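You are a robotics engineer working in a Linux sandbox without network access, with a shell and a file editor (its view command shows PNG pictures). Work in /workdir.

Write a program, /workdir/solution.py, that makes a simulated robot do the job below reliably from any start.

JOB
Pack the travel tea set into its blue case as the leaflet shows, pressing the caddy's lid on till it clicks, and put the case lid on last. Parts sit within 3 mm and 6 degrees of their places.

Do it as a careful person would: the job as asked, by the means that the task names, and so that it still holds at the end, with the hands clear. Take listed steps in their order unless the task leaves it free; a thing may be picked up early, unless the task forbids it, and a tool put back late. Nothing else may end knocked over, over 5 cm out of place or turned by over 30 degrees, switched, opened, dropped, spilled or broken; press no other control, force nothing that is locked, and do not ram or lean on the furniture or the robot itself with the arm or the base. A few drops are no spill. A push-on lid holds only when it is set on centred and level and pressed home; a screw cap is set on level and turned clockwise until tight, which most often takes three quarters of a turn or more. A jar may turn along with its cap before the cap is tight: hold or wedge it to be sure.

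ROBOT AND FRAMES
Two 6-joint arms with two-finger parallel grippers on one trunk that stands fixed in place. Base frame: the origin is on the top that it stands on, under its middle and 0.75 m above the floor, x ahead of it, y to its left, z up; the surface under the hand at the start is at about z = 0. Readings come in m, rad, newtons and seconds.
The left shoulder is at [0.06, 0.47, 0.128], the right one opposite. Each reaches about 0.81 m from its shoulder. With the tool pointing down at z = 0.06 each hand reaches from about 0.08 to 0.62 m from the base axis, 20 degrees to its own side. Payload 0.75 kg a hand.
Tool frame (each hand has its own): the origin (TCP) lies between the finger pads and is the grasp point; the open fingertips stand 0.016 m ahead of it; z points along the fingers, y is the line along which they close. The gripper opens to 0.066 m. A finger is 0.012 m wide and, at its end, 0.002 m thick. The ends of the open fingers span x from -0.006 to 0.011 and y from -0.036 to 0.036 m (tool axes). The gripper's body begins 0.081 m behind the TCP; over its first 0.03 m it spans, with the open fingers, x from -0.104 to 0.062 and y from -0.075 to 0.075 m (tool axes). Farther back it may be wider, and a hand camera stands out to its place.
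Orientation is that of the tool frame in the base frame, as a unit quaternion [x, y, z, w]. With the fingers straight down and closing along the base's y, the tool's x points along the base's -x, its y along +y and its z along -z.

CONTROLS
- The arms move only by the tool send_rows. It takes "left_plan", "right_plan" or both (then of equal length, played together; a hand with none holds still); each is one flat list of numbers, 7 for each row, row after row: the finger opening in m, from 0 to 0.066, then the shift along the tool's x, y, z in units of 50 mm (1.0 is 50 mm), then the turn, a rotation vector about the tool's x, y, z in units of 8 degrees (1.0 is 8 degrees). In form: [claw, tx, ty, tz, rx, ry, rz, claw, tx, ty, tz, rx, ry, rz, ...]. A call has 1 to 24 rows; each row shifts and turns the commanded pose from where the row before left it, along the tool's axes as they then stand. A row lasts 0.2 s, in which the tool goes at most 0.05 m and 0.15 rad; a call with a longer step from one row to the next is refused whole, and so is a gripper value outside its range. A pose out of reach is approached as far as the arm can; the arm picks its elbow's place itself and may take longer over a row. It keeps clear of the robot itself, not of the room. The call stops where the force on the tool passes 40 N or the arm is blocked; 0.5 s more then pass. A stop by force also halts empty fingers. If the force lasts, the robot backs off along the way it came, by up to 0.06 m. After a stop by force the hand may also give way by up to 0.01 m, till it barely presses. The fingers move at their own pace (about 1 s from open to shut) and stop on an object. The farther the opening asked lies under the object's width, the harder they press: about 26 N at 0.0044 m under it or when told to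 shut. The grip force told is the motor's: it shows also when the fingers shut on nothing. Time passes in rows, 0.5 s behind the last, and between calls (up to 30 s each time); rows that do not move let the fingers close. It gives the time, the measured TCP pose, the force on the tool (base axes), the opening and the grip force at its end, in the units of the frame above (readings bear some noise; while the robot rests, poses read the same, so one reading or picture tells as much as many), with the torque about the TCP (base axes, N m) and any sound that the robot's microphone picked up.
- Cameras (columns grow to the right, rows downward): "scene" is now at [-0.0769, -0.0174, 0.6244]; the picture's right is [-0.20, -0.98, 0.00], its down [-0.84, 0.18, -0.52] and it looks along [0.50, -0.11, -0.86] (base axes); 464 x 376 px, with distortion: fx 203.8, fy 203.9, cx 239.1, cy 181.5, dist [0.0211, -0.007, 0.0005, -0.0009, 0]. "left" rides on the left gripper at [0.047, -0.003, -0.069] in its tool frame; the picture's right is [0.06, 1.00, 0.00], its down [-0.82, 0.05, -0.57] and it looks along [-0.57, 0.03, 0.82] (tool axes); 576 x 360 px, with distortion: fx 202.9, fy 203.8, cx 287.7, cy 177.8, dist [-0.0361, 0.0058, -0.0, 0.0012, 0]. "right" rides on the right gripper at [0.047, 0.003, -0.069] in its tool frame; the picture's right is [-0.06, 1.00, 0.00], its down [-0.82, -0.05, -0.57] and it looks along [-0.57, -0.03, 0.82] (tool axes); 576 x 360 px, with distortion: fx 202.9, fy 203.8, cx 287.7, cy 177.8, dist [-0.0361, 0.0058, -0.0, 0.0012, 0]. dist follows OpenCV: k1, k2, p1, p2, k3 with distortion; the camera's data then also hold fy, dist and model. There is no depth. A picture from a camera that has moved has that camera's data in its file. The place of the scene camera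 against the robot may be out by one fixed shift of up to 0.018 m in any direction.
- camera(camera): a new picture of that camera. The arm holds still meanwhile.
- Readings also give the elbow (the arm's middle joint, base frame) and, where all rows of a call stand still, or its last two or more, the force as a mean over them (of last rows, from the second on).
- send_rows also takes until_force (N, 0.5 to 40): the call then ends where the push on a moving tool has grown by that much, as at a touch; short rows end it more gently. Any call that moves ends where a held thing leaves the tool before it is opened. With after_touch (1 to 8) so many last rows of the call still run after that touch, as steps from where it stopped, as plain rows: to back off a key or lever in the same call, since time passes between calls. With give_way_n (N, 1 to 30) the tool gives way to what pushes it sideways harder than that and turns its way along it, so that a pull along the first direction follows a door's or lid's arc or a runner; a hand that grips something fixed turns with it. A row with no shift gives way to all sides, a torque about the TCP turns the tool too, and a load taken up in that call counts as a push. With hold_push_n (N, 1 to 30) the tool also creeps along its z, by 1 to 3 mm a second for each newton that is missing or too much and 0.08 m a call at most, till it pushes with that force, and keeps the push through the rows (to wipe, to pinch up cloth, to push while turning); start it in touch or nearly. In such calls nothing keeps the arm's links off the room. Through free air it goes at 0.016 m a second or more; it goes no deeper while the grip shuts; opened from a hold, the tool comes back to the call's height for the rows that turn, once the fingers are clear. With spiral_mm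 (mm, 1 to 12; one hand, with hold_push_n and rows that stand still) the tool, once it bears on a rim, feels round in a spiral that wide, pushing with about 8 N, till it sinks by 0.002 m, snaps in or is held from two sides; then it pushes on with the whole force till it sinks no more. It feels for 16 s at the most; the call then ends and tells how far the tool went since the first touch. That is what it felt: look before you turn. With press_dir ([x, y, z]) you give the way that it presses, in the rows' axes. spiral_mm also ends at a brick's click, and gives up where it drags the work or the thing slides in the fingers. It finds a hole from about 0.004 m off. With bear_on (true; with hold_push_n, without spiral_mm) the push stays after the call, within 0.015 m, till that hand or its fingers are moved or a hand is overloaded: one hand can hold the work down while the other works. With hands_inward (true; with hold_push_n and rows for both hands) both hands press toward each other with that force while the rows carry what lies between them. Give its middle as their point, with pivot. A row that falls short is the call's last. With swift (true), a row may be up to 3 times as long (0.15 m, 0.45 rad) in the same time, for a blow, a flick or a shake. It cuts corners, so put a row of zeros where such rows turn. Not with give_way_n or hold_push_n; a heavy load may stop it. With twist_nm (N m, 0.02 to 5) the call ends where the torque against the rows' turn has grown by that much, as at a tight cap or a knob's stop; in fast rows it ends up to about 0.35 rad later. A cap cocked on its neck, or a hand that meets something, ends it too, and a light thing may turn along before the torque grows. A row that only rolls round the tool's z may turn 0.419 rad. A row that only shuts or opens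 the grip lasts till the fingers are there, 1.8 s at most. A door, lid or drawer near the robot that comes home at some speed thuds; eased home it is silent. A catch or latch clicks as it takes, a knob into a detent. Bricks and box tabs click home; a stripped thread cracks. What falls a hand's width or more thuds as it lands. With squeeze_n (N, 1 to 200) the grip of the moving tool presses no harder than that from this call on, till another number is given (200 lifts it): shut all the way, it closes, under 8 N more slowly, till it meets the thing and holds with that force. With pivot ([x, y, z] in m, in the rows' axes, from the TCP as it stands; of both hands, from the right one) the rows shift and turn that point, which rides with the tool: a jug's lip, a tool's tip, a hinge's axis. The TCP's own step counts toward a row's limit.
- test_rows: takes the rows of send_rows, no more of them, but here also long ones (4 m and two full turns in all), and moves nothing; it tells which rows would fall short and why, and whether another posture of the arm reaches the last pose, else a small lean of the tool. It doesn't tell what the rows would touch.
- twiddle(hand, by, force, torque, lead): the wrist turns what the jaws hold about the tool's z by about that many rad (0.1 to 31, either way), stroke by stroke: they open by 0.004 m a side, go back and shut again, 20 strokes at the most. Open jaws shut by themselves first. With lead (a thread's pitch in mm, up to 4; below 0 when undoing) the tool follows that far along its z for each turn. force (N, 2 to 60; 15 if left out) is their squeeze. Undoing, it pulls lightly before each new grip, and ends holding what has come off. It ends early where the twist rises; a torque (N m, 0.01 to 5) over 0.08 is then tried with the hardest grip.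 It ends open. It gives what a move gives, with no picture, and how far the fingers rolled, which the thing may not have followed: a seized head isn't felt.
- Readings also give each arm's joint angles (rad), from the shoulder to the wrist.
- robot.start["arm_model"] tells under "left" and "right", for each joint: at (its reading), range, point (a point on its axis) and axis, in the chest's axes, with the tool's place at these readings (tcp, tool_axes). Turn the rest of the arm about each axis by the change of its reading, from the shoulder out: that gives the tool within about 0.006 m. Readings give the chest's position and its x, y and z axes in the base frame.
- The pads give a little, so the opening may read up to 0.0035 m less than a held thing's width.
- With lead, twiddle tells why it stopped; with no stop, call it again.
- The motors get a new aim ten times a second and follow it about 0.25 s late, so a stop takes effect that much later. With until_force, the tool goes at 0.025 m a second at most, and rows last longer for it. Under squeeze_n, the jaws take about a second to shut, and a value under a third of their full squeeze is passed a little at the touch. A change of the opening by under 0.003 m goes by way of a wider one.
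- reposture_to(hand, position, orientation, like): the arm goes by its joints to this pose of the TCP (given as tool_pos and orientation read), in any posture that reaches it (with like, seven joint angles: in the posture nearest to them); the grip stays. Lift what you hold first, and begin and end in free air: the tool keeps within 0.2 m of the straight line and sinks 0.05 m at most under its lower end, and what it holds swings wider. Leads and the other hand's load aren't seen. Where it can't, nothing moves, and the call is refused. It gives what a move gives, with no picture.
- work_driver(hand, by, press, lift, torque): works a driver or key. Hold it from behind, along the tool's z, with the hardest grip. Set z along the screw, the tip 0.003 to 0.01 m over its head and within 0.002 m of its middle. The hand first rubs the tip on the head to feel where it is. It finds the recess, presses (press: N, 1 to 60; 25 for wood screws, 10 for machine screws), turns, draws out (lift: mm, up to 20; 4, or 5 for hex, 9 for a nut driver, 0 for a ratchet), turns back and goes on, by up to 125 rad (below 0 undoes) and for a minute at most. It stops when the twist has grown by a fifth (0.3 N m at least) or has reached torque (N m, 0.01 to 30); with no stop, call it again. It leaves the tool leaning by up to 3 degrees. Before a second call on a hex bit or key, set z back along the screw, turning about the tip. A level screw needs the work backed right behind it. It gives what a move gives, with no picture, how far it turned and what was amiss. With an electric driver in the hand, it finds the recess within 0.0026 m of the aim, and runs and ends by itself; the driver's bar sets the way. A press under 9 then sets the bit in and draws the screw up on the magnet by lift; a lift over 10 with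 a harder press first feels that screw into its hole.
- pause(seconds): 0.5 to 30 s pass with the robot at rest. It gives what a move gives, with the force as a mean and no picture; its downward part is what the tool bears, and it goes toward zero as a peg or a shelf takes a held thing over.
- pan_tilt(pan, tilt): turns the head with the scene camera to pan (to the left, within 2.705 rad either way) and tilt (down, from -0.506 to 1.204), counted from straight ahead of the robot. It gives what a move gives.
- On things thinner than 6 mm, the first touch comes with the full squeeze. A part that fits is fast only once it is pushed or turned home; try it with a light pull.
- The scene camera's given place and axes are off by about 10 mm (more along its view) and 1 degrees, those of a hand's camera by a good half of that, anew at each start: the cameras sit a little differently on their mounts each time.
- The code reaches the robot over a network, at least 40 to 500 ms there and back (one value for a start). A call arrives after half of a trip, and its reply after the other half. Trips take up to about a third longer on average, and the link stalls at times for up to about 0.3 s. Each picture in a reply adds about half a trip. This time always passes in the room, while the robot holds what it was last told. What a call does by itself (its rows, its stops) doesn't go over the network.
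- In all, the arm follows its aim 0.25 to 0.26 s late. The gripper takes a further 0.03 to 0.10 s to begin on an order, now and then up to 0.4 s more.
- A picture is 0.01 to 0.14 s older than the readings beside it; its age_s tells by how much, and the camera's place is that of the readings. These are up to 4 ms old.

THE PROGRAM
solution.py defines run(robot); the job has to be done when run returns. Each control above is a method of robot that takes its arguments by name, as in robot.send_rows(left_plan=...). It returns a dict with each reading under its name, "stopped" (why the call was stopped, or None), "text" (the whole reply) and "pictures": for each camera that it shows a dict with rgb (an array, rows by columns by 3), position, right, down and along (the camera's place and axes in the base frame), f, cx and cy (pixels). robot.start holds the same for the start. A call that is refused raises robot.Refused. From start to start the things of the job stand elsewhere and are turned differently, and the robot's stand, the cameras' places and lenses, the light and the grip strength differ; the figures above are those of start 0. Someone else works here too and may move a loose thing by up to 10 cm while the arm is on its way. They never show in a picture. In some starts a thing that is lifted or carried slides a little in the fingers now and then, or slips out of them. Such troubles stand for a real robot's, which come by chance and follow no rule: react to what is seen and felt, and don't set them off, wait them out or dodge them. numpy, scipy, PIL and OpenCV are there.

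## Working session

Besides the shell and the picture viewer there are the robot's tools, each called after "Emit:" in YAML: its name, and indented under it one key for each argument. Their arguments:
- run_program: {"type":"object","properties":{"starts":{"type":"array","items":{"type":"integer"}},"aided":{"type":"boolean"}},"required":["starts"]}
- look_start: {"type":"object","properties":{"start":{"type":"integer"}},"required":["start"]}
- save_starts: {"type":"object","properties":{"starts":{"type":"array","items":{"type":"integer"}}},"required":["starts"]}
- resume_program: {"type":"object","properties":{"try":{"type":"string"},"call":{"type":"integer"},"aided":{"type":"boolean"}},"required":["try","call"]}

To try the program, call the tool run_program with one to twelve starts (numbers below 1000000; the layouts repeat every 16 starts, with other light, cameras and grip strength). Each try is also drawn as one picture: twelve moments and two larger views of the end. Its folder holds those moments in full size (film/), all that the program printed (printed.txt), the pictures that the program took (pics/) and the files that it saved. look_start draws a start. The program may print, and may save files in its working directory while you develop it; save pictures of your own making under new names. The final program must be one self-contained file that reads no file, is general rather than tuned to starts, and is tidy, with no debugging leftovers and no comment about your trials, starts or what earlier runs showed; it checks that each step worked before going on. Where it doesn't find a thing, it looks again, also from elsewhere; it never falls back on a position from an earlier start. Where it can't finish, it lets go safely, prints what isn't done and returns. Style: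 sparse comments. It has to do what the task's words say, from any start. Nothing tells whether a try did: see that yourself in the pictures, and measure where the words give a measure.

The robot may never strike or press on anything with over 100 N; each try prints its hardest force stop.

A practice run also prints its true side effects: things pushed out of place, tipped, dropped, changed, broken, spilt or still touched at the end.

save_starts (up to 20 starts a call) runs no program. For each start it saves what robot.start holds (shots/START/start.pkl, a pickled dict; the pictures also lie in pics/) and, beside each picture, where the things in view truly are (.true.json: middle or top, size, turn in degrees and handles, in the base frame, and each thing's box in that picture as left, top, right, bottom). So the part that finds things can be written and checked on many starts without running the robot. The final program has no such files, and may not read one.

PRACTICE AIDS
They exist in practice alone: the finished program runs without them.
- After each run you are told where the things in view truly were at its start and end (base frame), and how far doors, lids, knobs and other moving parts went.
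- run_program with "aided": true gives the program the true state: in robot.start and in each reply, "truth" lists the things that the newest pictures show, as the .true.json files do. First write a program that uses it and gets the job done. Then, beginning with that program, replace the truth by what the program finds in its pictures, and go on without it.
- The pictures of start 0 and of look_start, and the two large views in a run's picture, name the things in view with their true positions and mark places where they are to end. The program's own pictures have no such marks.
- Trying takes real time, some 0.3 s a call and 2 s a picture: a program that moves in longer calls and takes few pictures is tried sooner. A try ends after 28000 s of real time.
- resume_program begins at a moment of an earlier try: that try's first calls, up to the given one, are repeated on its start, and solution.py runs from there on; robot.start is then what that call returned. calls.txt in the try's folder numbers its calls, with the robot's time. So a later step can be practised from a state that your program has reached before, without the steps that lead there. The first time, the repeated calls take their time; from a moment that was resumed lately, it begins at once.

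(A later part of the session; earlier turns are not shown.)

```bash
cd /workdir && grep -n "DBG\|truth\|open(\|pickle" solution.py; wc -l solution.py; sed -n 1,440p solution.py
```

```text
1944 solution.py
"""Packs the travel tea set: teapot, strainer, teapot lid, four cups, caddy, caddy lid, case lid.

Each arm is calibrated against the case with its own camera. Parts are located by fitting their
known shapes to picture edges, measured again in the fingers, and checked once they are set down.
"""
import heapq
import re
from collections import namedtuple
from functools import cache, cached_property
from itertools import permutations, product

import cv2
import numpy as np
from scipy.ndimage import maximum_filter1d
from scipy.optimize import least_squares
from scipy.spatial.transform import Rotation

MM = 0.001
DEG = np.pi / 180
UP = np.array([0.0, 0.0, 1.0])
DOWN = np.diag([-1.0, 1.0, -1.0])
norm = np.linalg.norm


class Trouble(Exception):
    """A step did not work; it may be tried again."""


def rot(vector):
    return cv2.Rodrigues(np.asarray(vector, float))[0]


def rotvec(matrix):
    return Rotation.from_matrix(matrix).as_rotvec()


def rot_y(a):
    c, s = np.cos(a), np.sin(a)
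    return np.array([[c, 0, s], [0, 1, 0], [-s, 0, c]])


def rot_z(a):
    c, s = np.cos(a), np.sin(a)
    return np.array([[c, -s, 0], [s, c, 0], [0, 0, 1]])


def wrap(a, period=2 * np.pi):
    return (a + period / 2) % period - period / 2


def unit(v):
    return v / np.maximum(norm(v, axis=-1, keepdims=True), 1e-12)


def lean(axis):
    """Rotation vector that takes the vertical to this axis."""
    return unit(np.array([-axis[1], axis[0], 0.0])) * np.arccos(np.clip(axis[2], -1, 1))


class Pose:
    def __init__(self, p=(0, 0, 0), R=np.eye(3)):
        self.p, self.R = np.array(p, float), np.array(R, float)

    def __matmul__(self, other):
        return Pose(self.p + self.R @ other.p, self.R @ other.R)

    def __call__(self, points):
        return np.asarray(points) @ self.R.T + self.p

    def inv(self):
        return Pose(-self.R.T @ self.p, self.R.T)

    def shifted(self, by):
        return Pose(self.p + by, self.R)

    def raised(self, dz):
        return self.shifted(dz * UP)

    def nudged(self, x):
        return Pose(self.p + x[:3], rot(x[3:6]) @ self.R)

    def minus(self, other):
        return np.r_[self.p - other.p, rotvec(self.R @ other.R.T)]

    @property
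    def axis(self):
        return self.R[:, 2]

    @property
    def tilt(self):
        return np.arccos(np.clip(self.R[2, 2], -1, 1))

    @property
    def yaw(self):
        level = rot(-lean(self.axis)) @ self.R
        return np.arctan2(level[1, 0], level[0, 0])


def upright(x, y, z, yaw=0.0):
    return Pose((x, y, z), rot_z(yaw))


def tool_pose(p, yaw, pitch=0.0, roll=0.0):
    """Fingers down, the camera looking toward yaw; pitch swings the fingers that way."""
    return Pose(p, rot_z(yaw) @ rot([roll, 0, 0]) @ rot_y(-pitch) @ DOWN)


class View:
    """One picture of a hand camera, with the joint readings that it was taken at."""

    def __init__(self, picture, arm, q):
        self.rgb = np.asarray(picture["rgb"])
        self.f = np.array([picture["f"], picture.get("fy", picture["f"])])
        self.centre = np.array([picture["cx"], picture["cy"]])
        self.dist = np.array(picture.get("dist", np.zeros(5)), float)
        self.size = np.array(self.rgb.shape[1::-1])
        self.arm, self.q = arm, q
        self.place()
        self.hidden = arm.finger_mask(self)
        self.light = cv2.GaussianBlur(((self.rgb.astype(np.float32) + 10) / 100) ** 2.2, (0, 0), 0.6)
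        self.grain = 0.03 + 2.5 * np.median(steepness(self.light[:, :-1], self.light[:, 1:])[1][~self.hidden[:, 1:]])

    def place(self):
        self.tool = self.arm.true_tool(self.q)
        self.pose = self.tool @ self.arm.true_mount()

    def tints(self):
        """Red and blue against green, in logarithms."""
        level = np.log(cv2.GaussianBlur(self.rgb.astype(np.float32), (0, 0), 0.7) + 6)
        return level[..., ::2] - level[..., 1:2]

    @cached_property
    def colours(self):
        """For each of the set's colours, how well each pixel matches it (0 to 255)."""
        red, blue = np.moveaxis(self.tints() - self.arm.beige.astype(np.float32), -1, 0)
        green, glare = -red - blue / 2, ramp(self.rgb.min(2).astype(np.float32), 200, 240)
        maps = {"mint": ramp(green, 0.04, 0.13) * ramp(blue, -0.02, 0.06) * ramp(blue, 0.36, 0.27),
                "tea": ramp(green, 0.08, 0.16) * ramp(np.abs(blue + 0.02), 0.15, 0.08),
                "red": ramp(red + np.minimum(blue, 0) / 3, 0.12, 0.25),
                "gold": np.maximum(ramp(blue, -0.3, -0.5) * ramp(red, 0.5, 0.35), 0.7 * glare),
                "steel": ramp(np.abs(blue - 0.22), 0.18, 0.1) * ramp(np.abs(green + 0.03), 0.13, 0.06),
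                "blue": ramp(blue, 0.33, 0.42),
                "dark": ramp(blue, 0.2, 0.3),
                "tan": ramp(red, 0.03, 0.09) * ramp(np.abs(blue + 0.07), 0.16, 0.08),
                "paper": ramp(np.hypot(red + 0.07, blue - 0.22), 0.14, 0.07) * ramp(self.light[..., 1], 0.6, 1.0),
                "beige": ramp(np.hypot(red, blue), 0.16, 0.08)}
        maps.update({"not " + colour: 1 - maps[colour] for colour in ("mint", "blue", "paper", "beige")})
        return {colour: (255 * match).astype(np.uint8) for colour, match in maps.items()}

    def colour_at(self, points, colour):
        return sample(self.colours[colour], self.project(points)) / 255

    @cached_property
    def edge_map(self):
        """Edge clarity times (cos, sin) of twice the normal's angle."""
        scale = 4 * (2 * self.light.mean(2, keepdims=True)) ** 0.75
        gx, gy = cv2.Sobel(self.light, -1, 1, 0) / scale, cv2.Sobel(self.light, -1, 0, 1) / scale
        xx, yy, xy = (gx * gx).sum(2), (gy * gy).sum(2), (gx * gy).sum(2)
        return cv2.GaussianBlur(np.dstack([xx - yy, 2 * xy]) / (xx + yy + np.float32(4 * self.grain) ** 2)[..., None], (0, 0), 0.8)

    def project(self, points):
        v = (points - self.pose.p) @ self.pose.R
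        z = np.maximum(v[..., 2], 1e-3)
        x, y = v[..., 0] / z, v[..., 1] / z
        r2 = np.minimum(x * x + y * y, 4.0)
        k1, k2, p1, p2, k3 = self.dist
        scale = 1 + r2 * (k1 + r2 * (k2 + r2 * k3))
        u = x * scale + 2 * p1 * x * y + p2 * (r2 + 2 * x * x)
        w = y * scale + p1 * (r2 + 2 * y * y) + 2 * p2 * x * y
        return np.stack([u, w], -1) * self.f + self.centre

    def shows(self, uv):
        inside = np.all((uv > 2) & (uv < self.size - 3), axis=-1)
        x, y = np.moveaxis(np.clip(uv, 0, self.size - 1).astype(int), -1, 0)
        return inside & ~self.hidden[y, x]


def ramp(x, zero, one):
    return np.clip((x - zero) / (one - zero), 0, 1)


def steepness(a, b):
    """The step in light between two samples, plain and weighed against their brightness."""
    step = norm(a - b, axis=-1)
    return step, step / (a + b).mean(-1) ** 0.75


def sample(image, uv):
    flat = np.clip(uv, -1e4, 1e4).astype(np.float32).reshape(-1, uv.shape[-2], 2)
    out = np.concatenate([cv2.remap(image, flat[i:i + 30000], None, cv2.INTER_LINEAR, borderMode=cv2.BORDER_REPLICATE)
                          for i in range(0, len(flat), 30000)])
    return out.reshape(uv.shape[:-1] + image.shape[2:])


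# ---------------------------------------------------------------- arms

FULL_OPEN = 0.066
TIP, PAD = 0.017, 0.0025  # the fingertips' middle along the tool's z and x
UPPER_ARM, FOREARM, HAND = np.array([0.06, 0.0, 0.3]), 0.3, 0.1996
REACH = 0.598
STICTION = np.array([4.4, 13.0, 6.5, 2.0, 0.6, 5.5]) * 1e-3
LASTING = 0.2  # the share of a free joint's lag that the next move has to take back
# joint offsets, camera shift and turn on the hand, shift and turn of the arm's foot
CALIBRATION_SPREAD = np.repeat([0.015, 0.04, 0.007, 0.012, 0.004, 0.01], 3)
# finger outline: height over the TCP, half width, thickness
FINGER = np.array([[-17, 5.5, 2], [-6, 9, 7], [5, 13, 12], [25, 20, 21], [50, 28, 27], [78, 22, 27]]) * MM


class Arm:
    def __init__(self, robot, name):
        self.robot, self.name = robot, name
        self.side = 1 if name == "right" else -1
        model = robot.start["arm_model"][name]
        self.shoulder = np.array(model["point"][1]) + robot.start["chest position"]
        self.limits = np.delete(model["range"], 2, axis=0)
        self.calibration = np.zeros(18)
        self.beige = np.array([0.04, -0.21])
        self.slack, self.lag = np.zeros(6), np.zeros(6)
        self.load, self.load_width = None, 0.0
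        self.clicked = False
        self.tried = []
        self.take_in(robot.start)
        self.opening = FULL_OPEN if self.width > FULL_OPEN - 2 * MM else self.width
        self.mount = self.forward(self.q).inv() @ self.given_pose(robot.start["pictures"][name])

    def forward(self, q):
        upper = rot_z(self.side * q[0]) @ rot_y(q[1])
        fore = upper @ rot_y(q[2])
        R = fore @ rot_z(self.side * q[3]) @ rot_y(q[4]) @ rot_z(self.side * q[5])
        return Pose(self.shoulder + upper @ UPPER_ARM + FOREARM * fore[:, 2] + HAND * R[:, 2], R)

    def inverse(self, pose):
        w = pose.p - HAND * pose.axis - self.shoulder
        upper, crank = norm(UPPER_ARM), np.arctan2(UPPER_ARM[0], UPPER_ARM[2])
        bend = np.arccos(np.clip((w @ w - upper ** 2 - FOREARM ** 2) / (2 * upper * FOREARM), -1, 1))
        azimuth = np.arctan2(w[1], w[0])
        rise = np.arctan2(np.hypot(*w[:2]), w[2]) - np.arctan2(FOREARM * np.sin(bend), upper + FOREARM * np.cos(bend))
        M = (rot_z(azimuth) @ rot_y(rise + bend)).T @ pose.R
        return np.array([self.side * azimuth, rise - crank, bend + crank, self.side * np.arctan2(M[1, 2], M[0, 2]),
                         np.arccos(np.clip(M[2, 2], -1, 1)), self.side * np.arctan2(M[2, 1], -M[2, 0])])

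    def foot(self, c):
        R = rot(c[15:18])
        return Pose(self.shoulder - R @ self.shoulder + c[12:15], R)

    def true_tool(self, q, c=None):
        c = self.calibration if c is None else c
        return self.foot(c) @ self.forward(q + c[:6])

    def true_mount(self, c=None):
        return self.mount.nudged((self.calibration if c is None else c)[6:12])

    def joints_for(self, pose):
        return self.inverse(self.foot(self.calibration).inv() @ pose) - self.calibration[:6]

    def stretch(self, pose):
        return norm(pose.p - HAND * pose.axis - self.shoulder)

    def reaches(self, pose, spare=0.0):
        if not 0.2 < self.stretch(pose) < REACH - spare:
            return False
        q = self.joints_for(pose)
        within = np.all((q > self.limits[:, 0] + 0.08 + 10 * spare) & (q < self.limits[:, 1] - 0.08 - 10 * spare))
        return bool(within and q[4] > 0.35 and abs(q[3]) < 1.5)

    def eased(self, pose):
        """The pose, leaned away from the shoulder as far as it takes to bring it into reach."""
        step = rot(DEG * unit(np.cross(-pose.axis, self.shoulder - pose.p)))
        for _ in range(45):
            if self.stretch(pose) < REACH:
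                break
            pose = Pose(pose.p, step @ pose.R)
        return pose

    @property
    def pose(self):
        return self.true_tool(self.q)

    def take_in(self, reply):
        self.reply = reply
        joints = np.delete(reply[self.name + "_joint angles"], 2)
        self.q = self.inverse(Pose(reply[self.name + "_tool_pos"], self.forward(joints).R))
        self.width = reply[self.name + "_grip_width"]
        self.listen(reply)

    def listen(self, reply):
        for sound in re.findall(r"snap|click|pop", " ".join(re.findall(r"heard:.*", reply.get("text", "")))):
            self.clicked = sound != "pop"

    @staticmethod
    def given_pose(picture):
        u, _, vt = np.linalg.svd(np.array([picture["right"], picture["down"], picture["along"]], float).T)
        return Pose(picture["position"], u @ vt)

    def look(self):
        reply = self.robot.camera(camera=self.name)
        self.listen(reply)
        return self.view_of(reply["pictures"][self.name])

    def view_of(self, picture):
        view = View(picture, self, self.inverse(self.given_pose(picture) @ self.mount.inv()))
        return view

    def finger_mask(self, view):
        mask = np.zeros(view.rgb.shape[:2], np.uint8)
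        for side in (-1, 1):
            rings = [[(x, side * (self.width / 2 + y), -h) for x in (PAD - w, PAD + w) for y in (0, t)] for h, w, t in FINGER[:5]]
            uv = view.project(view.tool(np.array(rings)))
            for a, b in zip(uv[:-1], uv[1:]):
                cv2.fillConvexPoly(mask, cv2.convexHull(np.clip(np.r_[a, b], -3000, 3000).astype(np.int32)), 1)
        return cv2.dilate(mask, np.ones((9, 9), np.uint8)) > 0

    def send(self, rows, **options):
        try:
            reply = self.robot.send_rows(**{self.name + "_plan": [float(v) for row in rows for v in row]}, **options)
        except self.robot.Refused as refusal:
            raise Trouble(f"the {self.name} arm refused a move: {refusal}")
        self.take_in(reply)
        if reply["stopped"] or "short by" in reply["text"]:
            self.slack, self.lag = np.zeros(6), np.zeros(6)
        if self.load and self.width < self.load_width - 5 * MM:
            name, self.load = self.load.shape.name, None
            raise Trouble(f"the {name} slipped out of the fingers")
        return reply

    def take(self, load):
        self.load, self.load_width = load, self.width

    def hold_still(self, rows, **options):
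        return self.send([[self.opening, 0, 0, 0, 0, 0, 0]] * rows, **options)

    def set_opening(self, opening):
        self.opening = float(np.clip(opening, 0, FULL_OPEN))
        self.hold_still(2)

    def line(self, start, end, step):
        """Poses on a straight line; the wrist rolls the way that its limits allow."""
        def split(pose):
            tilt = lean(-pose.axis)
            level = rot(-tilt) @ pose.R @ DOWN
            w = pose.p - HAND * pose.axis - self.shoulder
            azimuth = np.arctan2(w[1], w[0])
            return np.r_[pose.p, tilt, azimuth + wrap(np.arctan2(level[1, 0], level[0, 0]) - azimuth)]
        a, b = split(start), split(end)
        count = int(max(norm(b[:3] - a[:3]) / step, norm(b[3:] - a[3:]) / 0.12)) + 1
        return [Pose(s[:3], rot(s[3:6]) @ rot_z(s[6]) @ DOWN) for s in np.linspace(a, b, count + 1)[1:]]

    def move(self, *targets, step=0.035, touching=False):
        """Follows straight lines in short legs, each of which makes up for the sag of the last. Tells whether it got to the end."""
        path = [self.pose]
        for target in targets:
            path += self.line(path[-1], target, step)
        length = norm(np.diff([pose.p for pose in path], axis=0), axis=1).sum()
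        path = [self.eased(pose) for pose in path[1:]]
        if not self.reaches(path[-1], -3 * MM):
            raise Trouble(f"the {self.name} arm can't reach {path[-1].p.round(3)}")
        legs = max(int(length / (0.11 if self.load else 0.22)), len(path) // 21) + 1
        return all(self.follow(leg, touching) for leg in np.array_split([self.joints_for(pose) for pose in path], legs))

    def follow(self, joints, touching=False):
        """Leads each joint by its stiction. In touch, what a joint lags beyond that is a push, which the next move takes back."""
        rows, slack, anchor, last = [], self.slack, self.q, self.forward(self.q)
        for q in joints:
            moved = np.abs(q - anchor) > 0.7e-3
            slack, anchor = np.where(moved, np.sign(q - anchor) * STICTION, slack), np.where(moved, q, anchor)
            aim = self.forward(q + slack - self.slack - self.lag)
            step = last.inv() @ aim
            parts = int(max(norm(step.p) / 0.049, norm(rotvec(step.R)) / 0.148)) + 1
            rows += [[self.opening, *(step.p / 0.05 / parts), *(rotvec(step.R) / (8 * DEG) / parts)]] * parts
            last = aim
        for first in range(0, len(rows), 24):
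            reply = self.send(rows[first:first + 24])
            if reply["stopped"] or "short by" in reply["text"]:
                return False
        self.slack, self.lag = slack, (joints[-1] - self.q) * (1 if touching else LASTING)
        return True

    def relax(self):
        if norm(self.forward(self.q + self.lag).p - self.forward(self.q).p) > 2 * MM:
            self.follow([self.q])

    def settle(self, target, tolerance, tries=4):
        """Corrects till the fingertips, or the foot of the load, are that near their place sideways."""
        points = self.load.pose(self.load.shape.foot) if self.load else np.array([(PAD, y, TIP) for y in (-0.033, 0.033)])
        for _ in range(tries):
            error = self.pose(points) - target(points)
            if norm(error[:, :2], axis=1).max() < tolerance and np.abs(error[:, 2]).max() < 2.5 * MM or not self.move(target):
                break

    def descend(self, target, way, free=0.0, stage=8 * MM, give=2.3 * MM):
        """Goes against the way to the target; after the free stretch in stages, so as to press only lightly on what it meets.

        It stops where it lags by more than the give, and tells how much is left to go.
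        """
        if free:
            self.move(target.shifted(max((self.pose.p - target.p) @ way - free, 0) * way), step=3 * MM)
        left = planned = (self.pose.p - target.p) @ way
        while min(planned, left) > MM:
            planned = min(planned, left) * (1 - 1 / np.ceil(min(planned, left) / stage))
            moved = self.move(target.shifted(planned * way), step=3 * MM, touching=True)
            left = (self.pose.p - target.p) @ way
            if not moved or left > planned + give + stage / 4:
                break
            if left < planned + 1.5 * MM:
                self.lag *= LASTING
        self.relax()
        return left

    def press(self, depth):
        """Presses down harder and harder, till there is a click or the aim lies that deep."""
        start = self.pose
        for by in np.arange(6 * MM, depth + MM, 6 * MM):
            if self.clicked or not self.move(start.raised(-by), step=3 * MM, touching=True):
                break
        self.relax()

    def feel_for_hole(self):
        self.hold_still(10, hold_push_n=8, spiral_mm=3, press_dir=[float(v) for v in -UP @ self.pose.R])


# ---------------------------------------------------------------- shapes

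ANGLES = np.arange(40) * 2 * np.pi / 40
RING = np.stack([np.cos(ANGLES), np.sin(ANGLES), 0 * ANGLES], -1)
AROUND = np.cross(UP, RING)


def circle(r, z, x=0.0, y=0.0):
    return np.c_[RING * r + [x, y, z], AROUND]


def segment(a, b, spacing=4 * MM):
    a, b = np.asarray(a, float), np.asarray(b, float)
    count = int(norm(b - a) / spacing + 0.77) or 1
    return np.c_[a + (np.arange(count)[:, None] + 0.5) / count * (b - a), np.tile(unit(b - a), (count, 1))]


def rectangle(half, z, spacing=8 * MM):
    ends = [(sx * half[0], sy * half[1], z) for sx, sy in ((1, 1), (-1, 1), (-1, -1), (1, -1), (1, 1))]
    return np.vstack([segment(a, b, spacing) for a, b in zip(ends, ends[1:])])
```

```bash
cd /workdir && sed -n 440,850p solution.py
```

```text
    return np.vstack([segment(a, b, spacing) for a, b in zip(ends, ends[1:])])


def corners(half, bottom, top, spacing):
    return np.vstack([segment((x, y, bottom), (x, y, top), spacing) for x in (-half[0], half[0]) for y in (-half[1], half[1])])


def rod_edges(a, b, radius, eye):
    side = radius * unit(np.cross(b - a, eye - a))
    return np.vstack([segment(a + s, b + s, 3 * MM) for s in (side, -side)])


def rod_distance(points, a, b, radius):
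    along = np.clip((points - a) @ (b - a) / norm(b - a) ** 2, 0, 1)
    return norm(points - a - along[..., None] * (b - a), axis=-1) - radius


def box_distance(points, half, bottom, top):
    d = np.abs(points - [0, 0, (top + bottom) / 2]) - [half[0], half[1], (top - bottom) / 2]
    return norm(np.maximum(d, 0), axis=-1) + np.minimum(d.max(-1), 0)


class Round:
    """A turned part; its origin is the middle of its base. Measures are (radius, height) in mm."""

    def __init__(self, name, section, rings, paint):
        self.name = name
        self.section = np.array(section, float) * MM
        self.radius, self.height = self.section.max(0)
        self.middle = UP * self.height / 2
        self.bound = np.hypot(self.radius, self.height / 2)
        self.rings = np.vstack([circle(r * MM, z * MM) for r, z in rings])
        self.top, self.foot = self.rings[:len(RING), :3], self.radius * RING[::5]
        self.paint = [(colour, np.vstack([circle(r * MM, z * MM)[::3, :3] for r, z in at])) for colour, at in paint]
        self.hull = np.vstack([circle(r, z)[::2, :3] for r, z in self.section if r > 0])
        r, z = np.meshgrid(np.arange(0, 70, 0.25), np.arange(-40, 110, 0.25), indexing="ij")
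        body = np.zeros(r.shape, np.uint8)
        cv2.fillPoly(body, [np.round((np.array(section)[:, ::-1] + [40, 0]) * 4).astype(np.int32)], 1)
        self.table = (cv2.distanceTransform(1 - body, cv2.DIST_L2, 5) - cv2.distanceTransform(body, cv2.DIST_L2, 5)) * MM / 4

    def edges(self, eye):
        out = [self.rings]
        for (r0, z0), (r1, z1) in zip(self.section, self.section[1:]):
            if z1 - z0 > 4 * MM:
                cosine = (r0 + (r1 - r0) / (z1 - z0) * (eye[2] - z0)) / max(np.hypot(*eye[:2]), 1e-6)
                for sign in (-1, 1) if abs(cosine) < 0.95 else ():
                    way = rot_z(np.arctan2(eye[1], eye[0]) + sign * np.arccos(cosine))[:, 0]
                    out.append(segment(r0 * way + z0 * UP, r1 * way + z1 * UP))
        return np.vstack(out)

    def distance(self, points):
        i = np.hypot(points[..., 0], points[..., 1]) * 4000
        j = points[..., 2] * 4000 + 160
        ic, jc = np.minimum(i, 279), np.clip(j, 0, 599)
        return self.table[(ic + 0.5).astype(int), (jc + 0.5).astype(int)] + np.hypot(i - ic, j - jc) / 4000


class Teapot(Round):
    """The spout points along x."""
    SPOUT = np.array([28.0, 0, 34]) * MM, np.array([38.5, 0, 54]) * MM, 3.5 * MM

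    def __init__(self, *args):
        super().__init__(*args)
        self.bound += 12 * MM
        self.body, self.hull = self.hull, np.vstack([self.hull, self.SPOUT[1] + 3.5 * MM * RING[::5]])

    def spout_edges(self, eye):
        root, tip, radius = self.SPOUT
        mouth = circle(radius, 0)[::3].reshape(-1, 2, 3) @ rot(lean(unit(tip - root))).T + [tip, 0 * tip]
        return np.vstack([rod_edges(root, tip, radius, eye), mouth.reshape(-1, 6)])

    def edges(self, eye):
        return np.vstack([super().edges(eye), self.spout_edges(eye)])

    def distance(self, points):
        return np.minimum(super().distance(points), rod_distance(points, *self.SPOUT))


class Case:
    """The origin is the middle of the insert's top; y runs along the case."""
    name = "case"
    POCKETS = np.array([[31.2, 66.3, 29.7], [35.1, -70.1, 23.7], [36.1, -4.9, 22.2],
                        [-37.1, 66.3, 22.2], [-37.1, -2.9, 22.2], [-37.1, -70.1, 22.2]]) * MM
    INSERT, BASE = np.array([69.4, 103.6]) * MM, np.array([74, 108]) * MM
    FLOOR, LEDGE, BOTTOM = -19.6 * MM, -10.2 * MM, -28 * MM
    middle, bound = np.zeros(3), 0.135

    def __init__(self):
        rims = [circle(r, z, x, y) for x, y, r in self.POCKETS for z in (0, self.FLOOR)]
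        self.lines = np.vstack(rims + [rectangle(self.INSERT, 0), rectangle(self.INSERT, self.LEDGE), rectangle(self.BASE, self.BOTTOM),
                                       corners(self.BASE, self.BOTTOM + 2 * MM, self.LEDGE - 2 * MM, 1.5 * MM)])
        self.hull = np.vstack([rectangle(self.BASE, self.BOTTOM), rectangle(self.INSERT, 0)])[:, :3]
        grid = np.array([(x, y, 0) for x in np.linspace(-0.063, 0.063, 9) for y in np.linspace(-0.097, 0.097, 13)])
        self.paint = [("dark", np.vstack([circle(r / 2, self.FLOOR, x, y)[::4, :3] for x, y, r in self.POCKETS])),
                      ("beige", grid[self.distance(grid - [0, 0, 5 * MM]) < -4 * MM])]

    def edges(self, eye):
        return self.lines

    def distance(self, points):
        d = np.minimum(box_distance(points, self.INSERT, self.BOTTOM, 0), box_distance(points, self.BASE, self.BOTTOM, self.LEDGE))
        for x, y, r in self.POCKETS:
            d = np.maximum(d, np.minimum(r - np.hypot(points[..., 0] - x, points[..., 1] - y), points[..., 2] - self.FLOOR))
        return d


class CaseLid:
    """The origin is the middle of its open underside; the handle runs along y."""
    name = "case lid"
    HALF, TOP, BAR_HEIGHT, BAR_HALF, BAR_RADIUS = Case.BASE, 86.8 * MM, 112.6 * MM, 38 * MM, 6 * MM
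    BLOOM = 0.7 * MM  # the dark box looks that much smaller than it is
    middle, bound, height = UP * 0.055, 0.145, 0.119

    def __init__(self):
        half, top = self.HALF - self.BLOOM, self.TOP - self.BLOOM
        self.body = half, 0, top
        self.lines = np.vstack([rectangle(half, 0, 0.012), rectangle(half, top), corners(*self.body, 3 * MM)])
        self.bar = np.array([0, -self.BAR_HALF, self.BAR_HEIGHT]), np.array([0, self.BAR_HALF, self.BAR_HEIGHT]), self.BAR_RADIUS
        self.hull, self.foot = self.lines[:, :3], rectangle(self.HALF, 0, 0.07)[:, :3]
        self.paint = [("blue", np.vstack([rectangle(self.HALF * s, z, 0.03)[:, :3] for s, z in ((0.85, self.TOP), (0.55, self.TOP), (1, 0.045))])),
                      ("not blue", rectangle(self.HALF + 0.015, 0, 0.03)[:, :3]),
                      ("tan", segment(*self.bar[:2])[:, :3] + self.BAR_RADIUS * UP)]

    def edges(self, eye):
        return np.vstack([self.lines, rod_edges(*self.bar, eye)])

    def distance(self, points):
        return np.minimum(box_distance(points, *self.body), rod_distance(points, *self.bar))


class Slab:
    """A flat board; the origin is the middle of its face."""
    middle = np.zeros(3)

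    def __init__(self, name, half, thickness, colour):
        self.name, self.half, self.thickness = name, np.array(half), thickness
        self.bound = norm(half)
        self.lines = rectangle(self.half, 0, 0.012)
        self.hull = self.lines[:, :3]
        self.paint = [(colour, rectangle(self.half - 0.008, 0, 0.04)[:, :3]),
                      ("not " + colour, rectangle(self.half + 0.012, 0, 0.04)[:, :3])]

    def edges(self, eye):
        return self.lines

    def distance(self, points):
        return box_distance(points, self.half, -self.thickness, 0)


class Post:
    """A part of the robot's own body."""

    def __init__(self, a, b, radius):
        self.rod = np.array(a, float), np.array(b, float), radius
        self.middle, self.bound = (self.rod[0] + b) / 2, norm(self.rod[0] - b) / 2 + radius

    def distance(self, points):
        return rod_distance(points, *self.rod)


class Group:
    """The case with what is packed in it; the members' poses are in the case's frame."""
    name, middle, bound, hull = "case", np.zeros(3), 0.15, Case().hull

    def __init__(self, members):
        self.members = members
        self.paint = [(colour, m.pose(spots)) for m in members for colour, spots in m.shape.paint]

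    def edges(self, eye):
        parts = [(m.pose, m.shape.edges(m.pose.inv()(eye))) for m in self.members]
        return np.vstack([np.c_[pose(e[:, :3]), e[:, 3:] @ pose.R.T] for pose, e in parts])

    def distance(self, points):
        return np.min([m.distance(points) for m in self.members], 0)


CUP = Round("cup", [(0, 0), (18.5, 0), (20.6, 4), (22.7, 40), (19.7, 40), (16.5, 4), (0, 4)],
            [(22.7, 40), (19.7, 40), (20.6, 4)],
            [("mint", [(21, 40), (22, 33)]), ("not mint", [(17.4, 15)]), ("mint", [(10, 0)])])
TEAPOT = Teapot("teapot", [(0, 0), (26, 0), (28.4, 4), (28.5, 40), (26, 56), (23, 56), (22.5, 3.6), (0, 3.6)],
                [(26, 56), (23, 56), (28.3, 3.8)],
                [("mint", [(24.5, 56), (27.2, 48)]), ("not mint", [(22.6, 25)]), ("mint", [(14, 0)])])
STRAINER = Round("strainer", [(0, 0), (20.5, 0), (21, 36), (25.5, 36), (25.5, 47), (23.5, 47), (23.5, 37), (20, 37), (19.5, 2), (0, 2)],
                 [(25.5, 47), (23.5, 47), (25.5, 36), (19.9, 2.3)], [("steel", [(24.5, 47), (21.5, 37), (20, 25), (10, 2)])])
TEAPOT_LID = Round("teapot lid", [(0, 0), (21.5, 0), (21.5, 7), (26, 7), (26, 9.5), (7, 12.5), (7.9, 24.7), (5.8, 27), (0, 27)],
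                   [(26.5, 9.5), (8.1, 24.7), (6, 27)], [("mint", [(22, 10.2), (14, 11.4), (3, 27)])])
CADDY = Round("caddy", [(0, 0), (22.5, 0), (22.5, 52), (20.5, 52), (20.5, 62), (0, 62)],
              [(19.4, 62), (20.5, 52), (22.5, 52), (22.5, 0.5)], [("red", [(22.5, 8), (22.5, 25), (22.5, 47)]), ("tea", [(8, 62), (15, 62)])])
CADDY_LID = Round("caddy lid", [(0, 0), (23, 0), (23, 14), (22, 15), (0, 15)],
                  [(22.6, 14.6), (23, 0)], [("gold", [(8, 15), (17, 15), (23, 8)])])
CASE, CASE_LID = Case(), CaseLid()
BOARD = Slab("board", (0.145, 0.32), 0.009, "beige")
LEAFLET = Slab("leaflet", (0.153, 0.21), 0.02, "paper")


class Thing:
    """A shape at a pose. Doubt is how far its turn about its own axis may be off."""

    def __init__(self, shape, pose, score=0.0, doubt=0.0):
        self.shape, self.pose, self.score, self.doubt = shape, pose, score, doubt
        self.support, self.covariance = 0.0, None

    def at(self, pose):
        return Thing(self.shape, pose, self.score, self.doubt)

    @property
    def middle(self):
        return self.pose(self.shape.middle)

    @property
    def hull(self):
        return self.pose(self.shape.hull)

    def distance(self, points):
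        return self.shape.distance((points - self.pose.p) @ self.pose.R)


def pieces(things):
    """The things, with groups taken apart."""
    return [piece for t in things
            for piece in ([m.at(t.pose @ m.pose) for m in t.shape.members] if isinstance(t.shape, Group) else [t])]


# ---------------------------------------------------------------- vision

BOARD_TOP = 0.009
SURE, PLAIN = 0.25, 0.4
RESTING = (0.01, 0.01, 0.004, 0.2, 0.2, 0.2)
SIGHT_STEPS = np.r_[np.arange(1.5, 30, 1.5), np.arange(30, 200, 2.5)] * MM


def in_sight(points, view, things):
    """Which points the picture shows, with the fingers and these things in the way."""
    seen = view.shows(view.project(points))
    rays = unit(view.pose.p - points)
    for thing in pieces(things):
        offset = thing.middle - points
        along = (offset * rays).sum(1)
        bound = thing.shape.bound
        near = np.flatnonzero(seen & (along > -bound) & ((offset ** 2).sum(1) - along ** 2 < bound ** 2))
        if len(near):
            steps = np.maximum(along[near] - bound, 0)[:, None] + SIGHT_STEPS[SIGHT_STEPS < 2 * bound]
            seen[near] = thing.distance(points[near, None] + steps[..., None] * rays[near, None]).min(1) > -0.7 * MM
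    return seen


def outline(thing, view, others, lines=None):
    """The thing's visible edge points, their pixels and the edges' normals in the picture."""
    edges = (lines or thing.shape.edges)(thing.pose.inv()(view.pose.p))
    points, tangents = thing.pose(edges[:, :3]), edges[:, 3:] @ thing.pose.R.T
    seen = in_sight(points, view, [thing, *others])
    points, tangents = points[seen], tangents[seen]
    uv = view.project(points)
    along = unit(view.project(points + 1e-4 * tangents) - uv)
    return points, uv, np.stack([-along[:, 1], along[:, 0]], -1)


def doubled(n):
    return np.stack([n[..., 0] ** 2 - n[..., 1] ** 2, 2 * n[..., 0] * n[..., 1]], -1)


def edge_offsets(view, uv, normals, reach):
    """How far along each normal the nearest clear edge lies, and how clear it is (0 to 1)."""
    s = np.arange(-reach - 1.5, reach + 1.6, 0.5)
    profile = sample(view.light, uv[:, None] + normals[:, None] * s[:, None])
    (slope, contrast), s = steepness(profile[:, 2:], profile[:, :-2]), s[1:-1]
    clarity = contrast ** 2 / (contrast ** 2 + view.grain ** 2)
    peaks = (slope[:, 1:-1] >= slope[:, 2:]) & (slope[:, 1:-1] >= slope[:, :-2])
    merit = peaks * (clarity * contrast ** 0.3 * np.exp(-(s / reach) ** 2))[:, 1:-1]
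    i, k = np.arange(len(uv)), merit.argmax(1) + 1
    a, b, c = slope[i, k - 1], slope[i, k], slope[i, k + 1]
    offsets = s[k] + np.clip(0.25 * (a - c) / np.minimum(a - 2 * b + c, -1e-9), -0.25, 0.25)
    facing = (sample(view.edge_map, uv + normals * offsets[:, None]) * doubled(normals)).sum(1)
    return offsets, clarity[i, k] * peaks[i, k - 1] * ramp(facing / (0.01 + clarity[i, k]), 0.0, 0.4)


def fit(thing, views, others=(), spread=(0.02, 0.02, 0.02, 0.4, 0.4, 0.4), reaches=(6, 4, 3, 2, 1.5, 1.5), play=0.6):
    """Draws the shape onto the edges in the views. Each view may be off by about play pixels."""
    start, middle = thing.pose, thing.middle
    prior = np.diag(np.r_[1 / np.array(spread, float) ** 2, np.full(2 * len(views), 1 / play ** 2)])
    x = np.zeros(len(prior))
    for reach in reaches:
        J, offsets, weights = [], [], []
        for k, view in enumerate(views):
            points, uv, normals = outline(thing, view, others)
            if len(points):
                gain = np.stack([((view.project(points + 1e-5 * e) - uv) * normals).sum(1) / 1e-5 for e in np.eye(3)], -1)
                offset, clarity = edge_offsets(view, uv + x[6 + 2 * k:8 + 2 * k], normals, reach)
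                rows = np.zeros((len(points), len(x)))
                rows[:, :3], rows[:, 3:6], rows[:, 6 + 2 * k:8 + 2 * k] = gain, np.cross(points - thing.middle, gain), normals
                J.append(rows), offsets.append(offset), weights.append(clarity)
        if not J:
            return Thing(thing.shape, start)
        J, offsets, weights = np.vstack(J), np.concatenate(offsets), np.concatenate(weights)
        step = np.zeros(len(x))
        for _ in range(4):
            misfit = offsets - J @ step
            robust = weights / (1 + (misfit / (0.25 * reach + 0.1)) ** 2) / (0.5 + 0.25 * reach) ** 2
            information = J.T * robust @ J
            step = np.linalg.solve(information + prior, J.T * robust @ offsets - prior @ x)
        x += step
        R = rot(x[3:6]) @ start.R
        thing = thing.at(Pose(middle + x[:3] - R @ thing.shape.middle, R))
    thing.support = weights @ np.exp(-((offsets - J @ step) / 0.6) ** 2)
    thing.score = thing.support / (len(weights) + 10)
    thing.covariance = np.linalg.inv(information + prior)[:6, :6]
    return thing


TURNS = np.arange(0, 360, 2) * DEG


def grid(radius, step):
    g = np.arange(-int(radius / step), int(radius / step) + 1) * step
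    offsets = np.stack(np.meshgrid(g, g, [0.0]), -1).reshape(-1, 3)
    return offsets[norm(offsets, axis=1) <= radius + 1e-9]


def colour_match(thing, views, others, offsets=np.zeros((1, 3))):
    total, count = np.zeros(len(offsets)), 0.0
    for view in views:
        for colour, spots in thing.shape.paint:
            points = thing.pose(spots)
            points = points[in_sight(points, view, [thing, *others])]
            if len(points):
                total += view.colour_at(points + offsets[:, None], colour).sum(1) / len(spots)
                count += len(points) / len(spots)
    return total / (count + 0.05)


def edge_match(thing, views, others, offsets=np.zeros((1, 3)), lines=None):
    total, count = np.zeros(len(offsets)), 10
    for view in views:
        points, _, n = outline(thing, view, others, lines)
        if len(points):
            total += (sample(view.edge_map, view.project(points + offsets[:, None])) * doubled(n)).sum((1, 2))
            count += len(points)
    return total / count


def best_views(thing, views, others, count=4):
    """The views that show most of the thing from nearest."""
    points = thing.hull[::7]
    shares = [in_sight(points, view, others).mean() for view in views]
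    ranked = sorted(zip(shares, views), key=lambda sv: -sv[0] ** 2 / norm(sv[1].pose.p - thing.middle))
    return [view for share, view in ranked[:count] if share > 0.25]


def resting(shape, spot, R, level=0.0, over=1):
    """The pose with this turn that has the part's middle (or, with over=2, its top) over the spot, and its lowest point that high."""
    pose = Pose(-over * R @ shape.middle, R)
    return pose.shifted(spot + (level - pose(shape.hull)[:, 2].min()) * UP)


def standing_poses(shape, spot):
    """Upright on the table or the board, or leaning on the board's edge."""
    if shape is CASE_LID:
        return [resting(shape, spot, rot_z(a), 6 * MM) for a in np.arange(0, 180, 6) * DEG]
    return ([resting(shape, spot, np.eye(3), level) for level in (0, BOARD_TOP)]
            + [resting(shape, spot, rot(19 * DEG * way), over=2) for way in RING[::5]])


def fallen_poses(shape, middle):
    tilts = ((40, 4), (65, 4)) if shape in (TEAPOT_LID, CADDY_LID) else ((40, 4), (65, 4), (87, 1), (125, 4), (180, 40))
    turns = [rot(tilt * DEG * way) for tilt, every in tilts for way in RING[::every]]
    return [Pose(middle - R @ shape.middle, R) for R in turns]


def peaks(places, merit, apart, count):
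    merit, spots = merit.copy(), []
    while len(spots) < count and merit.any():
        spots.append(places[merit.argmax()])
        merit[(norm(places - spots[-1], axis=1) < apart) & (places[:, 2] == spots[-1][2])] = 0
    return spots


def standing_spots(shape, views, others, places, count):
    """The places where the shape's colours, and for round parts their rims, gather in the views."""
    for other in pieces(others):
        if isinstance(other.shape, Round):
            places = places[norm(places + shape.middle + 5 * MM * UP - other.middle, axis=1) > 0.024]
    colour, weight, weights = np.zeros(len(places)), np.full(len(places), 0.5), []
    for view in views:
        seen = in_sight(places + shape.height * UP, view, others) / (0.1 + norm(places - view.pose.p, axis=1)) ** 2 / 6
        paint = shape.paint if shape is CADDY else shape.paint[:1]
        values = [view.colour_at(places[:, None] + spots[::2] + 5 * MM * UP, name).mean(1) for name, spots in paint]
        colour, weight = colour + seen * np.max(values, 0), weight + seen
        weights.append(seen)
    merit = colour / weight
    keep = np.flatnonzero(merit > 0.2)
    places, merit = places[keep], merit[keep]
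    if shape is not CASE_LID and len(keep):
        rim, rims = shape.top[::2] + 5 * MM * UP, np.zeros(len(keep))
        for view, seen in zip(views, weights):
            uv = view.project(places[:, None] + rim)
            along = unit(np.roll(uv, 1, 1) - np.roll(uv, -1, 1))
            rims -= seen[keep] * (sample(cv2.GaussianBlur(view.edge_map, (0, 0), 1.2), uv) * doubled(along)).sum(2).mean(1)
        merit *= 0.03 + np.maximum(rims / weight[keep], 0)
    return peaks(places, merit, 0.85 * shape.bound, count)


def fallen_spots(shape, views, others, places, count):
    """The points about which the views show a patch of the shape's colour that no known part accounts for."""
    size = min(shape.radius, shape.height / 2)
    middles, disc = places + (size + 6 * MM) * UP, np.vstack([0.5 * RING[::10], RING[::4]]) * size
    colour, weight = np.zeros(len(places)), np.full(len(places), 0.5)
    for view in views:
        seen = np.flatnonzero(in_sight(middles + size * UP / 2, view, others))
        if len(seen):
            points = middles[seen, None] + disc @ view.pose.R.T
            known = silhouettes(view, [thing.hull for thing in pieces(others) if isinstance(thing.shape, Round)])
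```

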